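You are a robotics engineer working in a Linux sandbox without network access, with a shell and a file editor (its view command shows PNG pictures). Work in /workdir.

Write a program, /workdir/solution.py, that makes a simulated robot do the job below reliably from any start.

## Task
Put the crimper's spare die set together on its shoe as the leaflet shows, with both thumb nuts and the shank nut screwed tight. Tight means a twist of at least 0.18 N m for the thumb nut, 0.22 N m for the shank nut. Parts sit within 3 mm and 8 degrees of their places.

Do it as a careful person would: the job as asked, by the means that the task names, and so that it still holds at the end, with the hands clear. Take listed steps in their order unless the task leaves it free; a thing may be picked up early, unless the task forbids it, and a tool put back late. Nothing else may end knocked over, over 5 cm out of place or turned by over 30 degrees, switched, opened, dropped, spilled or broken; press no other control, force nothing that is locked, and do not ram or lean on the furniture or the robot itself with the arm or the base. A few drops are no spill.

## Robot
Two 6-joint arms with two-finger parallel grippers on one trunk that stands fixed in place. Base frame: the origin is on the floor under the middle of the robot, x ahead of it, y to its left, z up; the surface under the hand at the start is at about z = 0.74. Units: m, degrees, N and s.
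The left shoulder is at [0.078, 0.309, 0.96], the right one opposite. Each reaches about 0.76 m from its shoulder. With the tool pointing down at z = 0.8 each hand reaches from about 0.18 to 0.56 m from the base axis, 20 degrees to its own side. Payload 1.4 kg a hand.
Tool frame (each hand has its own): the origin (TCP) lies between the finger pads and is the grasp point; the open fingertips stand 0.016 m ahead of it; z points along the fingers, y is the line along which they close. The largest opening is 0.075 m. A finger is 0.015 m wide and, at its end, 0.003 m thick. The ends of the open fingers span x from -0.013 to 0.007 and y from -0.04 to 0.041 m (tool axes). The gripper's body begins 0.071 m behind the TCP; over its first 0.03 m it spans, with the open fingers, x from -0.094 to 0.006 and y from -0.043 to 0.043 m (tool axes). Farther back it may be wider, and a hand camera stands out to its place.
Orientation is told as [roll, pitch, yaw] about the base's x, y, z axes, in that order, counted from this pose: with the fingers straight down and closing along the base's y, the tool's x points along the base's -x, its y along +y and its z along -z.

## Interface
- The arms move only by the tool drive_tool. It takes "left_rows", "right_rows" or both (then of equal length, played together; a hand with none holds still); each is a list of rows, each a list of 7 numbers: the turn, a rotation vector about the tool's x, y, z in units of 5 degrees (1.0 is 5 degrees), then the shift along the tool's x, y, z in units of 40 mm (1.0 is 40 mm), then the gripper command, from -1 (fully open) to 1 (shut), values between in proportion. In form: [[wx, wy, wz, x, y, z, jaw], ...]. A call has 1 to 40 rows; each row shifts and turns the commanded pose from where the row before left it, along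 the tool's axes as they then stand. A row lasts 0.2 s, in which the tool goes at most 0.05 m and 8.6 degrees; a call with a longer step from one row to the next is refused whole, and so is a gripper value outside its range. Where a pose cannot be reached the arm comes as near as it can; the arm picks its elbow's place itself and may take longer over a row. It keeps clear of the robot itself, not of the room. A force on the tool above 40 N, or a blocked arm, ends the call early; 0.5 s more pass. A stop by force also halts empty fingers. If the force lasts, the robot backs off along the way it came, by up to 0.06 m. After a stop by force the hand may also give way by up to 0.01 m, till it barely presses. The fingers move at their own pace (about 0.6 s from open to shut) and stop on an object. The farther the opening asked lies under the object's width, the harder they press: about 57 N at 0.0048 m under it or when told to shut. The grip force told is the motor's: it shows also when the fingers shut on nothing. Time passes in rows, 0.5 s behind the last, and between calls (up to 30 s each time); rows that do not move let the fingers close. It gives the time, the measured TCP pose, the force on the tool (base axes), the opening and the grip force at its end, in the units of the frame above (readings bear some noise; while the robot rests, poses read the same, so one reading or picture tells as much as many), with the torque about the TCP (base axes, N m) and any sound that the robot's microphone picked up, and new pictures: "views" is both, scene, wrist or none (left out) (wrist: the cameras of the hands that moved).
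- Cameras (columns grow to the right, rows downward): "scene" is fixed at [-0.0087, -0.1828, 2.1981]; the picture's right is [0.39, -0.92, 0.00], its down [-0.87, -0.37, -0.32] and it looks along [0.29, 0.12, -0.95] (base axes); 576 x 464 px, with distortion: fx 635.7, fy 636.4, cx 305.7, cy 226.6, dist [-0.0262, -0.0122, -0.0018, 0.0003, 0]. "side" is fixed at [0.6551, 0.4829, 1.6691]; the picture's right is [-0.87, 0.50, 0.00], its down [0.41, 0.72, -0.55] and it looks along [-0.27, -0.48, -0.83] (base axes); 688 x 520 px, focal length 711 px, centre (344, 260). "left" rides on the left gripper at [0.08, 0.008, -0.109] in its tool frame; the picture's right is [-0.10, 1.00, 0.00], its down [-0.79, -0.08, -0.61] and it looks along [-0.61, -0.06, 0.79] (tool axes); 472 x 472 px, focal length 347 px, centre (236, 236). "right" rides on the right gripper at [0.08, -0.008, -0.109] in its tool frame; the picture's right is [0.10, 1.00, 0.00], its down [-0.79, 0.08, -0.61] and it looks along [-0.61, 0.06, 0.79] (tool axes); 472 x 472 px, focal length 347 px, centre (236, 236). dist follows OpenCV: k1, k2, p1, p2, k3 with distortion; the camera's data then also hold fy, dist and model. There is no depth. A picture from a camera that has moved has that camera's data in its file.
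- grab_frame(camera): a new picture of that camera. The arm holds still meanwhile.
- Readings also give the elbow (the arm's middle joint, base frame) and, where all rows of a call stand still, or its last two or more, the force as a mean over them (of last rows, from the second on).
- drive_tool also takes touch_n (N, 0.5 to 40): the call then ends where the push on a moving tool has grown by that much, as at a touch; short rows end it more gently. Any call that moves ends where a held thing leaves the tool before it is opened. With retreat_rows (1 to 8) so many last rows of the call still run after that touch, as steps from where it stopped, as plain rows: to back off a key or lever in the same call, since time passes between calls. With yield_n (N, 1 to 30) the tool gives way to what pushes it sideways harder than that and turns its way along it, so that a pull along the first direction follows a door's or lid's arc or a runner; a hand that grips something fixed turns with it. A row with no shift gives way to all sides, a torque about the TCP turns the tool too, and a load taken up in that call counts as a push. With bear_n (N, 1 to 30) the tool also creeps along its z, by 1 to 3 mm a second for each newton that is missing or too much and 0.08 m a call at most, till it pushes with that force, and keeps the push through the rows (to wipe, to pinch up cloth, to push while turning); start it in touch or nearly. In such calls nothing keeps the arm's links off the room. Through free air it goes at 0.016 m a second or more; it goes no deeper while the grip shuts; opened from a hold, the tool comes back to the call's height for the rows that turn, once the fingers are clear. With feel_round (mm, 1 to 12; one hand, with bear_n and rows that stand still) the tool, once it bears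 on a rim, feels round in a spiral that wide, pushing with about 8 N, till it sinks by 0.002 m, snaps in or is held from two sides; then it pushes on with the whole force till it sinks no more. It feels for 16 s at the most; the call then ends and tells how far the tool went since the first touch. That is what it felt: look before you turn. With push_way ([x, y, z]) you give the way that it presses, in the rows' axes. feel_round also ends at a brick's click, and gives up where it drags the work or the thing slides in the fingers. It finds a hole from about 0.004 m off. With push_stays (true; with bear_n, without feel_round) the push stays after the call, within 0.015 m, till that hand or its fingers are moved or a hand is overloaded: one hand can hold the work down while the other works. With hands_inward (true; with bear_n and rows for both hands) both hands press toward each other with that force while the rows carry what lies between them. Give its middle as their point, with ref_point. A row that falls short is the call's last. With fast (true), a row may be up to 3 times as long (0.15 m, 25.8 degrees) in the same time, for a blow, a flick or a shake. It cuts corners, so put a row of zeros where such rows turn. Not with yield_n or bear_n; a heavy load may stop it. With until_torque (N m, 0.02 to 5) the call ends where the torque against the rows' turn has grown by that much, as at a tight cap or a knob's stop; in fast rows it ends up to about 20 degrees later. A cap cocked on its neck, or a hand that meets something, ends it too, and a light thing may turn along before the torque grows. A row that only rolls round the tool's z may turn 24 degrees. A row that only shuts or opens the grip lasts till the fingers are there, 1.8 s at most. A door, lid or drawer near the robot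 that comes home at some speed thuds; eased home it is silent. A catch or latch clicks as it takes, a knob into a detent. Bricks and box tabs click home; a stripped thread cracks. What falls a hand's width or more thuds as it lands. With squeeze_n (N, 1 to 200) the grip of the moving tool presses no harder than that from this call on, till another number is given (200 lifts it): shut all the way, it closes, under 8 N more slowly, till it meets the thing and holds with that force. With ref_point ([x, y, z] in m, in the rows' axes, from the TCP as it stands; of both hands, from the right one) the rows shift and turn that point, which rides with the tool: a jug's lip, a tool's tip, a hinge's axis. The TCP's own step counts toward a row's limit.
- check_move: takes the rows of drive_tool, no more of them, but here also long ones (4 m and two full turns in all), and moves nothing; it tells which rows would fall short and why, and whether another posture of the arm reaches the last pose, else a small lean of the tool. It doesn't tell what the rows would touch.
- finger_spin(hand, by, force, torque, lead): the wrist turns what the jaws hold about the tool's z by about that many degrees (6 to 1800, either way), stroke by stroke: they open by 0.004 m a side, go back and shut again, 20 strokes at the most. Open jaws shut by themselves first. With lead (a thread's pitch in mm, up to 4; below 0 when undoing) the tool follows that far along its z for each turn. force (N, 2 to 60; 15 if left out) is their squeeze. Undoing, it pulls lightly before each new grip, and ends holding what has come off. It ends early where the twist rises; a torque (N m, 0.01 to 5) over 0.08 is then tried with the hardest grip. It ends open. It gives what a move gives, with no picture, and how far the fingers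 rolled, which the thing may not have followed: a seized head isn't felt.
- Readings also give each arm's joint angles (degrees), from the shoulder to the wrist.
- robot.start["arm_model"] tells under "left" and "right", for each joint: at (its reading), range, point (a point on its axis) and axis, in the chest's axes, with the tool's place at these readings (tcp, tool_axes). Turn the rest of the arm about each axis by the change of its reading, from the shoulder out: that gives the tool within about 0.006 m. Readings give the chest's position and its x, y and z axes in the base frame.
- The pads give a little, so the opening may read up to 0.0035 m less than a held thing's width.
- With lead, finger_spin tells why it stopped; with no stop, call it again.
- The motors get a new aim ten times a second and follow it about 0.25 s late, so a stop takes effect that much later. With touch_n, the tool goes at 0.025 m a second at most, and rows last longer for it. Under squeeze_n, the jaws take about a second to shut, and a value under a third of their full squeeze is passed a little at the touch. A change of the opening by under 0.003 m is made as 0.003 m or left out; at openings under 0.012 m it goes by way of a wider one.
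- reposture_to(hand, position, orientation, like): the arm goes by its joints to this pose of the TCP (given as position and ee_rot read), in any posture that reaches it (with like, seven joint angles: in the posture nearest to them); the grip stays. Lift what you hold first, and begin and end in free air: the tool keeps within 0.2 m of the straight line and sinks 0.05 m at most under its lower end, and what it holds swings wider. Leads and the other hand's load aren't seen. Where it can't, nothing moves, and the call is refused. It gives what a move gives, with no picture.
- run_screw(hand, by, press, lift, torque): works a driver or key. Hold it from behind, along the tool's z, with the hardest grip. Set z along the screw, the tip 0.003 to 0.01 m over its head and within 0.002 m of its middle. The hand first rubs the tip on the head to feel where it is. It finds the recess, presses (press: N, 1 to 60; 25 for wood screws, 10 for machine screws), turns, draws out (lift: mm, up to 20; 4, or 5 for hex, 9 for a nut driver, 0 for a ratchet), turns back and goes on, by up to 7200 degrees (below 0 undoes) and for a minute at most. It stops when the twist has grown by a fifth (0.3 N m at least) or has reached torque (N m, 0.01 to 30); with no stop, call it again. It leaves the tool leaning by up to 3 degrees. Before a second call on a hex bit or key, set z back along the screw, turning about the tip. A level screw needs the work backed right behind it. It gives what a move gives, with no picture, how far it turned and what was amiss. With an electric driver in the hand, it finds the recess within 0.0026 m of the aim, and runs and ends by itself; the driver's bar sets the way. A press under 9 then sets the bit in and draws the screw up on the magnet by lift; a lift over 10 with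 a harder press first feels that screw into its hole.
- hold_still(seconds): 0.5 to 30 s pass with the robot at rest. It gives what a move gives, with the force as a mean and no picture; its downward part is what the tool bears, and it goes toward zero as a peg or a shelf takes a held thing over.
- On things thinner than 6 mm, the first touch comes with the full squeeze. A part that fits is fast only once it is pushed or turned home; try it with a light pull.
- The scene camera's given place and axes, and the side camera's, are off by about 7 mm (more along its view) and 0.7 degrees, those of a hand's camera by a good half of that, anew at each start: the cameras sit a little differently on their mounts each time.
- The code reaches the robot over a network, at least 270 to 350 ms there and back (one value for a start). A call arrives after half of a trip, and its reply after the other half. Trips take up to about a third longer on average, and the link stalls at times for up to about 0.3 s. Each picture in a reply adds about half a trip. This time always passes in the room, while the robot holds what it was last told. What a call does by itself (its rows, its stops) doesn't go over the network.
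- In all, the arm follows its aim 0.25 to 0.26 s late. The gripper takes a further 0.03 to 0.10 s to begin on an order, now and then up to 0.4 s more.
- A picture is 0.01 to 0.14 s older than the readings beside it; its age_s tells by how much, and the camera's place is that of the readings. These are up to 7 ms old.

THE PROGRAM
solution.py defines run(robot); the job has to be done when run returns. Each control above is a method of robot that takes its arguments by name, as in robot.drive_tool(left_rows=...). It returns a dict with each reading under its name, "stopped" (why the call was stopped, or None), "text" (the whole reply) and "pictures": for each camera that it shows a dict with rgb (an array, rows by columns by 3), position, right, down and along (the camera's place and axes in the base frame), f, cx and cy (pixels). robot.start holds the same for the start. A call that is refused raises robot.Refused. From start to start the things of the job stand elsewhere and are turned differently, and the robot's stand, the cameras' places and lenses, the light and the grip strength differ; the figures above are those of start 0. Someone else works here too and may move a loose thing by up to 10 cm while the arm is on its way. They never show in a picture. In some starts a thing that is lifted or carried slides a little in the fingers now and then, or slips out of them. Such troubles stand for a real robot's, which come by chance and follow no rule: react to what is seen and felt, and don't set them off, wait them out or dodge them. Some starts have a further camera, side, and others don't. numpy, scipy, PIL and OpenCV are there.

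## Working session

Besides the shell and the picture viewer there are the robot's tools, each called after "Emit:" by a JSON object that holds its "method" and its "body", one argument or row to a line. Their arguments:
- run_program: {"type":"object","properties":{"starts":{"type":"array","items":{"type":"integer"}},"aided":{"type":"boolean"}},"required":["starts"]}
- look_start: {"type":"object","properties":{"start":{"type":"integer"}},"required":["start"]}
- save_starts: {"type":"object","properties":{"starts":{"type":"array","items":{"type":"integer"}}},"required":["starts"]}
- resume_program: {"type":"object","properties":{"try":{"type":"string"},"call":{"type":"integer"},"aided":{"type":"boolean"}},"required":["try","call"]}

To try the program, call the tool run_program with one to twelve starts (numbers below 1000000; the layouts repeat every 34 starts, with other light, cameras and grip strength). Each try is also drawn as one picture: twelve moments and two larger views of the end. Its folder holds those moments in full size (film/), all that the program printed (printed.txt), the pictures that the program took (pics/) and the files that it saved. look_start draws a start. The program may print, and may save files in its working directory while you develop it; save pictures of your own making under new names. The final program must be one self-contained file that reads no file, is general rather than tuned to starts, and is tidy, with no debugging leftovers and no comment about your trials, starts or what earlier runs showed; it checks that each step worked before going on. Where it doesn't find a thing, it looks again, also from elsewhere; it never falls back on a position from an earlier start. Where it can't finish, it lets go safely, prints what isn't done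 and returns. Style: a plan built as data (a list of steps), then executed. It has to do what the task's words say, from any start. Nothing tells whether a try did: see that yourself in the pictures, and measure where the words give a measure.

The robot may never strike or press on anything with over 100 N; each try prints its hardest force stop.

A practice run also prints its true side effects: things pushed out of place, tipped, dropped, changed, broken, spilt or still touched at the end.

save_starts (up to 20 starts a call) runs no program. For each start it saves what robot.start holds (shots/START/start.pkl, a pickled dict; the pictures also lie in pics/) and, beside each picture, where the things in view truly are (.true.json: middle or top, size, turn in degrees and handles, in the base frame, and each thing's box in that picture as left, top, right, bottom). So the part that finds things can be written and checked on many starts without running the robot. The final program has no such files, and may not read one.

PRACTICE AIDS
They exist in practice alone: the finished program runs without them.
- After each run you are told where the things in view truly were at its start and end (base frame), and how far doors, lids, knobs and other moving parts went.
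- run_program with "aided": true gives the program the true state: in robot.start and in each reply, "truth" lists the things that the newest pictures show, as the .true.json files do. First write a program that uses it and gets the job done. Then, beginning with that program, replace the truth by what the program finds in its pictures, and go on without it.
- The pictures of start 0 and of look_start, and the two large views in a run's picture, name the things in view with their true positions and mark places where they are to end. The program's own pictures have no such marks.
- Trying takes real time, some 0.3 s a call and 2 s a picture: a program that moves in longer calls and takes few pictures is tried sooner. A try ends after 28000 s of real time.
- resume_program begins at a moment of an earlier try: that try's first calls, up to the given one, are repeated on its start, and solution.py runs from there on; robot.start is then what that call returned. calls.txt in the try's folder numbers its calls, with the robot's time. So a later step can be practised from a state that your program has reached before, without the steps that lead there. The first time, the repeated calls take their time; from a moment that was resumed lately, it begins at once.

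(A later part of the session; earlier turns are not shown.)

```bash
cd /workdir && ls && wc -l parts/*.py && cat build.py && cat dev/hooks.py && grep -n "dev(\|dev_find\|dev_plan\|U6" parts/*.py
```

```text
build.py
dev
parts
pics
runs
shots
solution.py
src
start0
tmp
   156 parts/10_geometry.py
   210 parts/20_shapes.py
   123 parts/25_kinds.py
   218 parts/30_pictures.py
   132 parts/40_estimate.py
   169 parts/50_arm.py
    94 parts/55_terrain.py
   135 parts/60_world.py
   201 parts/65_finder.py
   174 parts/70_planner.py
    64 parts/75_routes.py
   126 parts/78_scout.py
   195 parts/80_worker.py
   150 parts/85_screwing.py
   132 parts/90_plan.py
  2279 total
"""Joins parts/*.py into solution.py (and core.py for offline tests); an optional dev tail is appended to solution.py only."""
import glob, sys
text = ''.join(open(f).read() for f in sorted(glob.glob('/workdir/parts/*.py')))
open('/workdir/src/core.py', 'w').write(text)
for tail in sys.argv[1:]:
    text += '\n\n' + open(tail).read()
open('/workdir/solution.py', 'w').write(text)
import builtins, symtable
top = symtable.symtable(text, 'solution.py', 'exec')
defined = {s.get_name() for s in top.get_symbols() if s.is_assigned() or s.is_imported() or s.is_namespace()} | set(dir(builtins))
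used = set()
def walk(t):
    for s in t.get_symbols():
        if s.is_global() and s.is_referenced():
            used.add(s.get_name())
            if s.get_name() not in defined and not s.get_name().startswith('__'): print('UNDEFINED', s.get_name(), 'in', t.get_name())
    for c in t.get_children(): walk(c)
walk(top)
if len(sys.argv) == 1 and 'def run(' in text: print('unused:', sorted(defined - used - set(dir(builtins))))
# ---- development hooks (never part of the final program)
import sys, pickle, time, traceback
sys.path.insert(0, '/workdir/src')
import show
np.set_printoptions(linewidth=220, suppress=True, precision=2)
LOG = open('dev.txt', 'w', buffering=1)
_print = print
def print(*a, **k):
    _print('\n[%d]' % Spy.me.n, *a, file=LOG)
    if not str(a[0]).startswith('done'): _print('[%d]' % Spy.me.n, *a, **k)
class Spy:
    def __init__(s, robot):
        Spy.me = s; s._r = robot; s.start = robot.start; s.Refused = robot.Refused; s.n = 0; s.t = 0; s.log = open('log.pkl', 'wb'); pickle.dump(('start', {}, {k: v for k, v in robot.start.items() if k != 'pictures'}), s.log)
    def __getattr__(s, name):
        f = getattr(s._r, name)
        def call(**kw):
            r = f(**kw); s.n += 1; s.t = r.get('t', s.t)
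            pickle.dump((name, kw, {k: v for k, v in r.items() if k != 'pictures'}), s.log); s.log.flush()
            odd = {k: v for k, v in r.items() if k not in ('t', 'text', 'pictures', 'truth', 'taken', 'stopped') and not k.endswith(('_position', '_ee_rot', '_contact_force', '_wrist_torque', '_width', '_grip_force', 'joint angles', '_elbow', 'mean force', 'z of')) and not k.startswith(('chest', 'stop'))}
            if r.get('stopped') or odd: _print('\n   !! call', s.n, name, (r.get('stopped') or '')[:90], odd, file=LOG)
            return r
        return call
SNAPS = []
def snapshot(world, picture, camera, side):
    back = invert(camera.pose); n = world.robot.n
    items = [(t.shape, back @ t.pose, (0, 255, 0) if t.match else (255, 0, 255) if t.known else (255, 0, 0), world.in_front_of(t.shape, back @ t.pose, camera, t)) for t in world.things if t.seen]
    im = show.draw(picture, items, 2, flip=side != 'scene', text='%d %s' % (n, side))
    cv2.imwrite('ov_%04d.jpg' % n, im[..., ::-1], [1, 80])
    snap = dict(n=n, side=side, camera=camera.pose, mount=camera.T, width=next((a.width for a in world.arms if a.side == side), 0), things=[(t.kind.name, t.known, t.pose, t.match.support if t.match else None) for t in world.things], seated=[bool(t.seat) for t in world.things], held=[t.parent not in (None, world.shoe) for t in world.things])
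    with open('snaps.pkl', 'ab') as f: pickle.dump(snap, f)
_look = World.look
def look_and_draw(self, arm):
    before = [t.known for t in self.things]
    picture = _look(self, arm); snapshot(self, picture, arm.camera, arm.side)
    for t, k in zip(self.things, before):
        if k and not t.known: dev('\n[%d] FORGOT' % self.robot.n, t.kind.name)
    return picture
World.look = look_and_draw
_discover = Finder.discover
def discover_and_draw(self, kinds, support):
    before = [t.known for t in self.world.things]; _discover(self, kinds, support)
    if before != [t.known for t in self.world.things]:
        snapshot(self.world, self.picture, self.camera, next((a.side for a in self.world.arms if a.camera is self.camera), 'scene'))
Finder.discover = discover_and_draw
U6 = np.repeat([MM, DEG], 3)
def dev(tag, *a):
    _print(tag, *[('%.1f' % x if isinstance(x, float) else np.round(x, 1) if isinstance(x, np.ndarray) else x) for x in a], end='; ', file=LOG)
def dev_find(finder, find, thing, trust):
    T = finder.camera.pose @ find.match.T
    if find.trust > trust - 0.07: _print('\n[%d] %s %s %.2f/%.2f at %s tilt %.0f' % (Spy.me.n, 'FOUND' if thing and find.trust > trust else 'weak ' if thing else 'extra', find.kind.name, find.trust, find.match.support, np.round(apply(T, find.kind.middle), 3).tolist(), np.degrees(np.arccos(np.clip(T[2, 2], -1, 1)))), end=' ', file=LOG)
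def dev_plan(w, part, hold, direct):
    arm = hold.arm
    if arm.held: dev('\n[%d] place' % Spy.me.n, 'direct' if direct else 'via', 'cost', float(hold.cost), 'drop', hold.drop, 'width', arm.width / MM, 'slid', gap(part.T, w.nominal) / U6)
    else:
        tool = part.pose @ hold.turn @ hold.grip.T; w.nominal = invert(hold.grip.T)
        dev('\n[%d] t=%d PICK' % (Spy.me.n, Spy.me.t), part.kind.name, arm.side, 'direct' if direct else 'via', 'tilt %.0f' % (np.arctan2(-tool[2, 0], -tool[2, 2]) / DEG), 'cost', float(hold.cost), 'opening', hold.opening / MM)
_run = run
PROFILE = False
cv2.setNumThreads(1)
def run(robot):
    import cProfile; t = time.process_time(); pr = cProfile.Profile() if PROFILE else None
    if pr: pr.enable()
    _run(Spy(robot)); _print('cpu %.0f' % (time.process_time() - t))
    if pr: pr.dump_stats('prof')
parts/65_finder.py:178:                    dev_find(self, Find(0, match.support, PILLAR, T, doubt, match), True, 0)
parts/65_finder.py:190:            if find: dev_find(self, find, thing, trust)
parts/80_worker.py:121:                dev('in', radius, height())
parts/80_worker.py:141:            dev('over', gap(arm.pose, target()) / U6)
parts/80_worker.py:167:        dev_plan(self, part, hold, seat is goal)
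parts/80_worker.py:170:        dev_plan(self, part, hold, seat is goal)
parts/85_screwing.py:85:            dev('\nz', gap(self.nut.pose, self.seat.pose)[2] / MM, 'take', miss)
parts/85_screwing.py:107:            dev('e', length(gap(arm.pose, self.tool(self.heading, self.tilt))[:2]) / MM, round(self.twist * 100))
parts/85_screwing.py:122:            dev('w', self.heading, self.twist * 100)
parts/85_screwing.py:136:        dev('\nSCREW', arm.side, 'tilt', self.tilt, 'sweep', self.first, self.last)
parts/90_plan.py:70:            dev('sits', aside, height, angle)
```

```bash
cd /workdir && cat parts/10_geometry.py parts/20_shapes.py parts/25_kinds.py
```

```text
"""Put the crimper's die set together on its shoe.

The hand cameras measure every part by fitting its edges.  One Kalman filter holds those
measurements together with the errors of the arms' readings.  A planner picks hands and grips
(setting a part down in between where it has to be turned over or passed on), and each step of
PLAN is checked in a picture before the next begins.
"""
import heapq
import itertools
from contextlib import suppress
from dataclasses import dataclass, field
from functools import cached_property, partial

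import cv2
import numpy as np
from scipy.spatial import ConvexHull
from scipy.spatial.transform import Rotation

MM = 0.001
DEG = np.pi / 180
TABLE = 0.74
X, Y, Z = np.eye(3)
CHANCE = np.random.default_rng(0)


class Trouble(Exception):
    """Something did not go as meant; the step may be tried anew."""


class Lost(Trouble):
    """A part is nowhere to be seen, so it is of no use to try again."""


class Blocked(Trouble):
    """A part cannot be taken from where it lies."""


# ------------------------------------------------------------------ geometry

def rotation(vector):
    return cv2.Rodrigues(np.asarray(vector, float))[0]


def pose(R=np.eye(3), p=(0, 0, 0)):
    T = np.eye(4)
    T[:3, :3], T[:3, 3] = R, p
    return T


def turned(axis, degrees):
    return pose(rotation(axis * degrees * DEG))


def shifted(x=0.0, y=0.0, z=0.0):
    return pose(p=(x, y, z))


def invert(T):
    return pose(T[:3, :3].T, -T[:3, :3].T @ T[:3, 3])


def apply(T, points):
    return points @ T[:3, :3].T + T[:3, 3]


def nudge(T, step):
    """T shifted by step[:3] and turned about its own origin by step[3:]."""
    return pose(rotation(step[3:]) @ T[:3, :3], T[:3, 3] + step[:3])


def gap(A, B):
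    """The step that nudges B onto A."""
    return np.r_[A[:3, 3] - B[:3, 3], Rotation.from_matrix(A[:3, :3] @ B[:3, :3].T).as_rotvec()]


def skew(v):
    return np.array([[0, -v[2], v[1]], [v[2], 0, -v[0]], [-v[1], v[0], 0]])


def length(v):
    return float(np.linalg.norm(v))


def spread(mm, degrees):
    """Covariance of a pose from its standard deviations."""
    return np.diag(np.r_[np.broadcast_to(mm, 3) * MM, np.broadcast_to(degrees, 3) * DEG] ** 2)


def twice(R):
    """R acting on both halves of a step."""
    return np.kron(np.eye(2), R)


def recast(covariance, R=np.eye(3), lever=np.zeros(3)):
    """The covariance of a pose in turned axes, and for an origin that lies further out by lever."""
    A = twice(R) @ np.block([[np.eye(3), -skew(lever)], [np.zeros((3, 3)), np.eye(3)]])
    return A @ covariance @ A.T


def raised(T, mm):
    return shifted(z=mm * MM) @ T


# ------------------------------------------------------------------ kinematics

FINGERS_DOWN = np.diag([-1.0, 1.0, -1.0])
ARM_BASE = {"left": np.array([0.06, 0.3, 0.96]), "right": np.array([0.06, -0.3, 0.96])}
SHOULDER, UPPER_ARM, FOREARM, WRIST_LINK, ELBOW_KINK = 0.02, 0.264, 0.25224, 0.074, 13.761 * DEG
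WRIST_TO_TOOL = np.array([0.0442, 0.0, 0.1663])
JOINT_LOW = np.array([-100, -40, 26, -88, -88, -118]) * DEG
JOINT_HIGH = np.array([100, 118, 152, 88, 88, 118]) * DEG


def backed(T, mm):
    """The tool drawn back from a part: upward, but along the faces between its fingers."""
    way = Z - T[2, 1] * T[:3, 1]
    return shifted(*way / length(way) * mm * MM) @ T


def tool_axes(heading, tilt):
    """The tool facing along heading, with its fingers swung forward by tilt (degrees)."""
    return rotation(Z * heading * DEG) @ rotation(-Y * tilt * DEG) @ FINGERS_DOWN


def chain(side, q):
    """The tool's pose, and a point on and the direction of each joint's axis."""
    swing = rotation(Z * q[0])
    slopes = np.cumsum([q[1], q[2] - ELBOW_KINK, q[3] + ELBOW_KINK])
    links = np.c_[np.sin(slopes), np.zeros(3), np.cos(slopes)] * [[UPPER_ARM], [FOREARM], [WRIST_LINK]]
    points = ARM_BASE[side] + np.cumsum([np.zeros(3), X * SHOULDER, *links, np.zeros(3)], axis=0) @ swing.T
    wrist = swing @ rotation(Y * (slopes[2] - np.pi))
    R = wrist @ rotation(X * q[4]) @ FINGERS_DOWN @ rotation(Z * q[5])
    axes = np.array([Z, swing[:, 1], swing[:, 1], swing[:, 1], wrist[:, 0], R[:, 2]])
    return pose(R, points[5] + R @ WRIST_TO_TOOL), points, axes


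def forward(side, q):
    return chain(side, q)[0]


def inverse(side, T):
    """Joint angles that put the tool at T, or None if it is too far."""
    wrist = T[:3, 3] - T[:3, :3] @ WRIST_TO_TOOL - ARM_BASE[side]
    swing = np.arctan2(wrist[1], wrist[0])
    R = rotation(-Z * swing) @ T[:3, :3]
    lean = np.arcsin(np.clip(R[1, 2], -1, 1))
    slope = np.pi + np.arctan2(-R[0, 2], -R[2, 2])
    out = np.hypot(wrist[0], wrist[1]) - SHOULDER - WRIST_LINK * np.sin(slope)
    up = wrist[2] - WRIST_LINK * np.cos(slope)
    cosine = (out ** 2 + up ** 2 - UPPER_ARM ** 2 - FOREARM ** 2) / (2 * UPPER_ARM * FOREARM)
    if abs(cosine) > 1:
        return None
    bend = np.arccos(cosine)
    shoulder = np.arctan2(out, up) - np.arctan2(FOREARM * np.sin(bend), UPPER_ARM + FOREARM * cosine)
    elbow = bend + ELBOW_KINK
    return np.array([swing, shoulder, elbow, slope - shoulder - elbow, lean, np.arctan2(R[1, 0], R[1, 1])])


# ------------------------------------------------------------------ shapes

class Solid:
    """A convex body."""

    def __init__(self, corners):
        self.corners = np.array(corners, float) * MM
        hull = ConvexHull(self.corners)
        self.planes, self.triangles = np.unique(hull.equations.round(7), axis=0), self.corners[hull.simplices]

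    def skin(self, spacing):
        """Points all over the surface, about spacing mm apart."""
        points = []
        for triangle in self.triangles:
            steps = int(np.linalg.norm(triangle - np.roll(triangle, 1, axis=0), axis=1).max() / MM / spacing * 2) + 1
            shares = [(i, j, steps - i - j) for i in range(steps + 1) for j in range(steps + 1 - i)]
            points.append(np.array(shares) @ triangle / steps)
        points = np.vstack(points)
        return np.vstack([self.corners, points[np.unique(np.round(points / MM / spacing), axis=0, return_index=True)[1]]])

    def contains(self, points, depth=0.0):
        return (points @ self.planes[:, :3].T + self.planes[:, 3] < -depth).all(axis=1)

    def crossed(self, eye, points, grown):
        """Which sight lines from eye to points pass through the body."""
        room = grown - self.planes[:, :3] @ eye - self.planes[:, 3]
        rate = (points - eye) @ self.planes[:, :3].T + 1e-12
        reach = room / rate
        enters = np.where(rate < 0, reach, 0).max(axis=1)
        leaves = np.where(rate > 0, reach, 1).min(axis=1)
        return enters < np.minimum(leaves, 1)


class Shape:
    """Edges to look for in pictures, and solids that hide things and are in the way.  Built in mm.

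    Clarity is the share of the edges that can be expected to show, roughness how far the true ones stray from them.
    """

    def __init__(self, spacing, clarity=1.0, roughness=0.0):
        self.spacing, self.clarity, self.roughness = spacing, clarity, roughness
        self.edges, self.flanks, self.solids = [], [], []
        self.samples = np.zeros((0, 10))

    def _edge(self, points, tangents, facing=0.0):
        """An edge that is sunk into the solid shows only from the side that its slope is facing."""
        number = np.full(len(points), len(self.edges))
        self.edges.append(points)
        self.samples = np.vstack([self.samples, np.c_[points * MM, tangents + 0 * points, number, facing + 0 * points]])
        return self

    def line(self, *corners, facing=0.0):
        for a, b in zip(np.array(corners[:-1], float), np.array(corners[1:], float)):
            count = max(2, round(length(b - a) / self.spacing))
            self._edge(a + np.outer((np.arange(count) + 0.5) / count, b - a), (b - a) / length(b - a), facing)
        return self

    def loop(self, corners):
        return self.line(*corners, corners[0])

    def ring(self, radius, z, x=0, y=0, sunk=0):
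        angles = np.linspace(0, 2 * np.pi, max(14, int(2 * np.pi * radius / min(self.spacing, 2))), endpoint=False)
        outward = np.c_[np.cos(angles), np.sin(angles), 0 * angles]
        return self._edge(radius * outward + (x, y, z - sunk), np.cross(Z, outward), sunk * Z - abs(sunk) * outward)

    def hole(self, radius, chamfer, z, x=0, y=0):
        """Both rims of a hole's mouth; the chamfer is negative in a face that looks down."""
        return self.ring(radius + abs(chamfer), z, x, y).ring(radius, z, x, y, chamfer)

    def solid(self, corners):
        self.solids.append(Solid(corners))
        return self

    def block(self, xs, ys, zs):
        return self.solid(list(itertools.product(xs, ys, zs)))

    def box(self, xs, ys, zs):
        corners = [(xs[0], ys[0]), (xs[1], ys[0]), (xs[1], ys[1]), (xs[0], ys[1])]
        for z in zs:
            self.loop([(x, y, z) for x, y in corners])
        for x, y in corners:
            self.line((x, y, zs[0]), (x, y, zs[1]))
        return self.block(xs, ys, zs)

    def round_solid(self, profile, x=0, y=0):
        angles = np.linspace(0, 2 * np.pi, 24, endpoint=False)
        return self.solid([(x + radius * np.cos(a), y + radius * np.sin(a), z) for a in angles for radius, z in profile])

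    def lathe(self, *profile, x=0, y=0):
        """A convex round body, from corners (radius, z) that go from its foot up."""
        for radius, z in profile:
            self.ring(radius, z, x, y)
        for (radius, low), (other, high) in zip(profile, profile[1:]):
            if radius == other:
                heights = np.arange(low + 0.5, high, min(self.spacing, 2))
                self.flanks.append((np.array([x, y]) * MM, radius * MM, heights * MM))
        return self.round_solid(profile, x, y)

    @cached_property
    def corners(self):
        return np.vstack([solid.corners for solid in self.solids])

    @cached_property
    def points(self):
        return self.skin(6)

    def skin(self, spacing):
        return np.vstack([solid.skin(spacing) for solid in self.solids])

    def contains(self, points, depth=0.0):
        return np.any([solid.contains(points, depth) for solid in self.solids], axis=0)

    def hides(self, eye, points, grown):
        hidden = np.zeros(len(points), bool)
        for solid in self.solids:
            hidden |= solid.crossed(eye, points, grown)
        return hidden

    def outline(self, eye):
        """Rows of point, tangent and edge number, for the edges that show from eye."""
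        rows = [self.samples]
        for centre, radius, heights in self.flanks:
            towards = eye[:2] - centre
            half = np.arccos(min(1.0, radius / length(towards)))
            for sign in (-1, 1):
                angle = np.arctan2(towards[1], towards[0]) + sign * half
                x, y = centre + radius * np.array([np.cos(angle), np.sin(angle)])
                rows.append([(x, y, z, 0, 0, 1, len(self.edges) + len(rows), 0, 0, 0) for z in heights])
        rows = np.vstack(rows)
        faced = ((eye - rows[:, :3]) * rows[:, 7:]).sum(axis=1) >= 0
        return rows[faced & ~self.hides(eye, rows[:, :3] + rows[:, 7:] * MM, -0.12 * MM)]


def shoe_shape():
    shape = Shape(3).box((-100, 100), (-46, 46), (0, SHOE_TOP)).hole(4.3, 1, SHOE_TOP, 0, PIN_LINE)
    corners = np.array([(-1, -1, 0), (1, -1, 0), (1, 1, 0), (-1, 1, 0), (-1, -1, 0)])
    shape.line(*(corners * (21.4, 19.4, 0) + (0, DIE_LINE, SHOE_TOP)))
    for ends in np.stack([corners[:-1], corners[1:]], axis=1):
        shape.line(*(ends * (20.4, 18.4, 0) + (0, DIE_LINE, SHOE_TOP - 1)), facing=Z - ends.mean(axis=0))
    for sign in (-1, 1):
        shape.hole(8.15, 1, SHOE_TOP, sign * PILLAR_OFFSET, DIE_LINE)
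        shape.lathe((3, SHOE_TOP), (3, STUD_TOP - 1), (2, STUD_TOP), x=sign * STUD_OFFSET, y=DIE_LINE)
        shape.block((sign * 100, sign * 122), (-11, 11), (0, 11))
    return shape


def block_shape():
    half = [(20, 0), (20, 5.6), (12, 5.6), (12, 23), (3.7, 23), (3.7, 18)]
    profile = half + [(-x, z) for x, z in half[::-1]]
    shape = Shape(1.8).block((-20, 20), (-18, 18), (0, 5.6)).block((-12, 12), (-18, 18), (0, 18))
    for sign in (-1, 1):
        shape.loop([(x, sign * 18, z) for x, z in profile]).block((sign * 3.7, sign * 12), (-18, 18), (0, 23))
    for x, z in profile:
        shape.line((x, -18, z), (x, 18, z))
    return shape


def plate_shape():
    shape = Shape(3).box((-96, 96), (-20, 20), (0, 12)).lathe((10.1, 12), (10.1, 20)).hole(5.3, 0.9, 20)
    return shape.hole(8.5, 0.5, 12, -PILLAR_OFFSET).hole(8.5, 0.5, 12, PILLAR_OFFSET)


def rest_shape():
    shape = Shape(3, 0.9).box((-70, 70), (-12, 12), (0, 6))
    return shape.box((-52, -36), (-28, 28), (0, 14)).box((36, 52), (-28, 28), (0, 14))


def leaflet_shape():
    face = [(-210, 0, 2), (210, 0, 2), (210, 148, 265), (-210, 148, 265)]
    return Shape(6).loop(face).solid(face + [(x, y, 0) for x in (-210, 210) for y in (0, 190)])


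def fingers_shape(width):
    """The fingers in the tool's frame at this opening, as the hand's camera sees them."""
    shape = Shape(2.5).block((-20, 9), (-90, 90), (-100, -55))
    for sign in (-1, 1):
        face = width / MM / 2 + 0.7
        inner = [(x, sign * face, z) for x, z in ((-9.5, 12.3), (-16.8, 6), (-28.5, -12), (-41, -32))]
        outer = [(7, sign * (face + y), z) for y, z in ((1.8, 13.3), (5.8, -10), (14.3, -32))]
        root = [(7, sign * face, -58), (7, sign * (face + 32), -58), (-70, sign * face, -58)]
        shape.line(*inner).line((7, sign * face, 13.3), *outer)
        shape.solid(inner[:3] + outer[:2] + [(7, sign * face, 13.3), (7, sign * face, -12)])
        shape.solid(inner[2:] + outer[1:] + [(7, sign * face, -10)] + root)
    return shape


SHOE_TOP, STUD_TOP, DIE_LINE, PIN_LINE, STUD_OFFSET, PILLAR_OFFSET = 24, 43, 6, -31, 31, 76
SHOE_FACE = Shape(9).block((-97, 97), (-43, 43), (SHOE_TOP - 1, SHOE_TOP))
SHAPES = {
    "shoe": shoe_shape(),
    "leaflet": leaflet_shape(),
    "holder": Shape(4).box((-75, 75), (-65, 65), (0, 28)),
    "board": Shape(4).box((-105, 105), (-75, 75), (0, 8)),
    "rest": rest_shape(),
    "carton": Shape(5).box((-70, 70), (-50, 50), (0, 60)),
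    "die block": block_shape(),
    "clamp": Shape(1.5).box((-18, 18), (-14, 14), (0, 10)).hole(3.3, 0.8, 10).hole(3.3, -0.8, 0),
    "thumb nut": Shape(1.5).lathe((7.5, 0), (7.5, 5)).lathe((11.8, 4.8), (12.5, 5.5), (12.5, 13.3), (11.8, 14))
                           .ring(3.3, 0).ring(3.3, 14),
    "stop pin": Shape(1, 0.95).lathe((2.8, 0), (4, 1.2), (4, 13)).lathe((7, 13), (7, 26), (6.1, 27)),
    "pillar": Shape(2).lathe((6, 0), (8, 2.5), (8, 90.5), (6, 93)),
    "spring": Shape(1.5, roughness=1.5).lathe((12.8, 2), (12.8, 43)).ring(9, 2).ring(9, 43),
    "punch plate": plate_shape(),
    "punch": Shape(1.2, 0.82).lathe((2.8, 0), (2.8, 10)).lathe((2.8, 10), (4.9, 14), (4.9, 37))
                       .lathe((8, 37), (8, 46.2), (7.2, 47)),
    "shank nut": Shape(1.5, 0.86).lathe((15.8, 0), (17, 1.3), (17, 21), (15, 23)).lathe((7.9, 23), (7.9, 42), (7, 43))
                           .ring(12.8, 0),
}


# ------------------------------------------------------------------ kinds of things

@dataclass
class Pinch:
    """A place to take a part, in its frame (mm): the fingers meet at centre, along axis."""
    centre: tuple
    axis: np.ndarray
    width: float
    depths: tuple = (8, 4)
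    cost: float = 0.0
    round: bool = True


@dataclass(eq=False)
class Grip:
    """The tool's pose in a part's frame."""
    T: np.ndarray
    pinch: Pinch
    cost: float


@dataclass(eq=False)
class Kind:
    """A kind of thing.  It may rest upright or turned by one of topples; the first usual of these are common."""
    name: str
    shape: Shape
    colours: tuple
    pinches: tuple = ()
    round: bool = False
    reversible: bool = False
    shiny: bool = False
    weight: float = 0.0
    topples: tuple = ()
    usual: int = 1

    @cached_property
    def middle(self):
        return (self.shape.corners.min(axis=0) + self.shape.corners.max(axis=0)) / 2

    @cached_property
    def radius(self):
        return np.linalg.norm(self.shape.corners - self.middle, axis=1).max()

    @property
    def large(self):
        return self.radius > 0.06

    def grounded(self, R):
        """The pose in which the part, turned by R, touches a level surface with its middle over the origin."""
        T = pose(R) @ shifted(*-self.middle)
        return shifted(z=-apply(T, self.shape.corners)[:, 2].min()) @ T

    @cached_property
    def rests(self):
        """The poses in which the part lies on a level surface; upright first."""
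        return [self.grounded(rotation(axis * angle * DEG)) for axis, angle in ((Y, 0), *self.topples)]

    @cached_property
    def grips(self):
        grips = []
        for pinch, angle, aside in itertools.product(self.pinches, range(0, 360, 5), (0, 4)):
            along = rotation(pinch.axis * angle * DEG) @ (X if pinch.axis[2] else -Z)
            R = np.c_[np.cross(pinch.axis, along), pinch.axis, along]
            for rank, depth in enumerate(pinch.depths):
                T = pose(R, (pinch.centre - R @ (aside, 0, FINGERTIP - depth)) * MM)
                hand = apply(T, hand_at((pinch.width + 1.5) * MM))
                if not self.shape.contains(hand).any():
                    grips.append(Grip(T, pinch, pinch.cost + 0.5 * rank + 0.08 * aside))
        return grips

    def equivalents(self, T):
        """The poses in which the part looks just as it does at T."""
        if not self.round:
            poses = [T, T @ turned(Z, 180)]
        elif abs(T[2, 2]) > 0.95:
            poses = [T @ turned(Z, angle) for angle in range(0, 360, 15)]
        else:
            level = np.arctan2(T[2, 1], T[2, 0]) / DEG
            poses = [T @ turned(Z, level), T @ turned(Z, level + 180)]
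        over = shifted(*2 * self.middle) @ turned(Y, 180)
        return poses + [U @ over for U in poses if self.reversible]

    def miss(self, T, upright):
        """How far the part at T is from an upright pose: aside and above in mm, and turned in degrees."""
        step = min((gap(U, upright) for U in self.equivalents(T)), key=lambda step: length(step[3:]))
        return length(step[:2]) / MM, step[2] / MM, length(step[3:5] if self.round else step[3:]) / DEG


SHOE = Kind("shoe", SHAPES["shoe"], ("grey",))
LEAFLET = Kind("leaflet", SHAPES["leaflet"], ("grey", "wood"))
HOLDER = Kind("holder", SHAPES["holder"], ("wood",))
BOARD = Kind("board", SHAPES["board"], ("wood",))
REST = Kind("rest", SHAPES["rest"], ("wood",))
CARTON = Kind("carton", SHAPES["carton"], ("wood", "yellow", "grey"))
BLOCK = Kind("die block", SHAPES["die block"], ("grey",),
             (Pinch((0, 0, 16), X, 24, (6, 3), 0, False), Pinch((0, 0, 12), Y, 36, (6, 3), 0.3, False)),
             shiny=True, weight=1.8, topples=((X, 90), (Y, 180), (Y, 114)))
CLAMP = Kind("clamp", SHAPES["clamp"], ("grey",),
             (Pinch((0, 0, 7), Y, 28, (3.5, 2), 0, False), Pinch((0, 0, 7), X, 36, (3.5, 2), 0, False),
              Pinch((11, 0, 7), Y, 28, (2.5,), 1.2, False), Pinch((0, 7, 7), X, 36, (2.5,), 1.2, False)),
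             reversible=True, weight=0.75, topples=((X, 90), (Y, 90)))
THUMB_NUT = Kind("thumb nut", SHAPES["thumb nut"], ("yellow", "wood", "grey"), (Pinch((0, 0, 10), Y, 24.6, (4, 2)),),
                 round=True, weight=0.4, topples=((Y, 180), (Y, 90)))
PIN = Kind("stop pin", SHAPES["stop pin"], ("red",), (Pinch((0, 0, 21), Y, 14, (5, 3)),),
           round=True, weight=0.1, topples=((Y, 90), (Y, 77), (Y, 180)), usual=3)
PILLAR = Kind("pillar", SHAPES["pillar"], ("grey",), (Pinch((0, 0, 78), Y, 16, (10, 4)),),
              round=True, reversible=True, shiny=True, weight=1.4, topples=((Y, 90),))
SPRING = Kind("spring", SHAPES["spring"], ("yellow",), (Pinch((0, 0, 33), Y, 26, (10, 6)),),
              round=True, reversible=True, weight=0.4, topples=((Y, 90),))
PLATE = Kind("punch plate", SHAPES["punch plate"], ("blue",),
             (Pinch((0, 0, 8), Y, 40, (4.5, 3), 0, False),
              *(Pinch((0, 0, 18), rotation(Z * angle * DEG) @ X, 20.4, (2.3,), 4.0) for angle in range(-60, 61, 20))),
             weight=3.0, topples=((X, 20), (X, -20)), usual=3)
PUNCH = Kind("punch", SHAPES["punch"], ("grey",), (Pinch((0, 0, 42), Y, 16, (4, 2)),),
             round=True, shiny=True, weight=0.3, topples=((Y, 82), (Y, 180)))
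SHANK_NUT = Kind("shank nut", SHAPES["shank nut"], ("grey",),
                 (Pinch((0, 0, 14), Y, 34, (8, 4)), Pinch((0, 0, 36), Y, 15.8, (7, 4), 0.3),
                  Pinch((0, 0, 21.5), Z, 43, (8, 4), 2.0, False)),
                 round=True, weight=0.9, topples=((Y, 91), (Y, 114), (Y, 180)), usual=3)
FIXTURES = (SHOE, LEAFLET, HOLDER, BOARD, REST, CARTON)
PARTS = (PLATE, SPRING, SPRING, PILLAR, PILLAR, SHANK_NUT, BLOCK, CLAMP, CLAMP, THUMB_NUT, THUMB_NUT, PIN, PUNCH)
```

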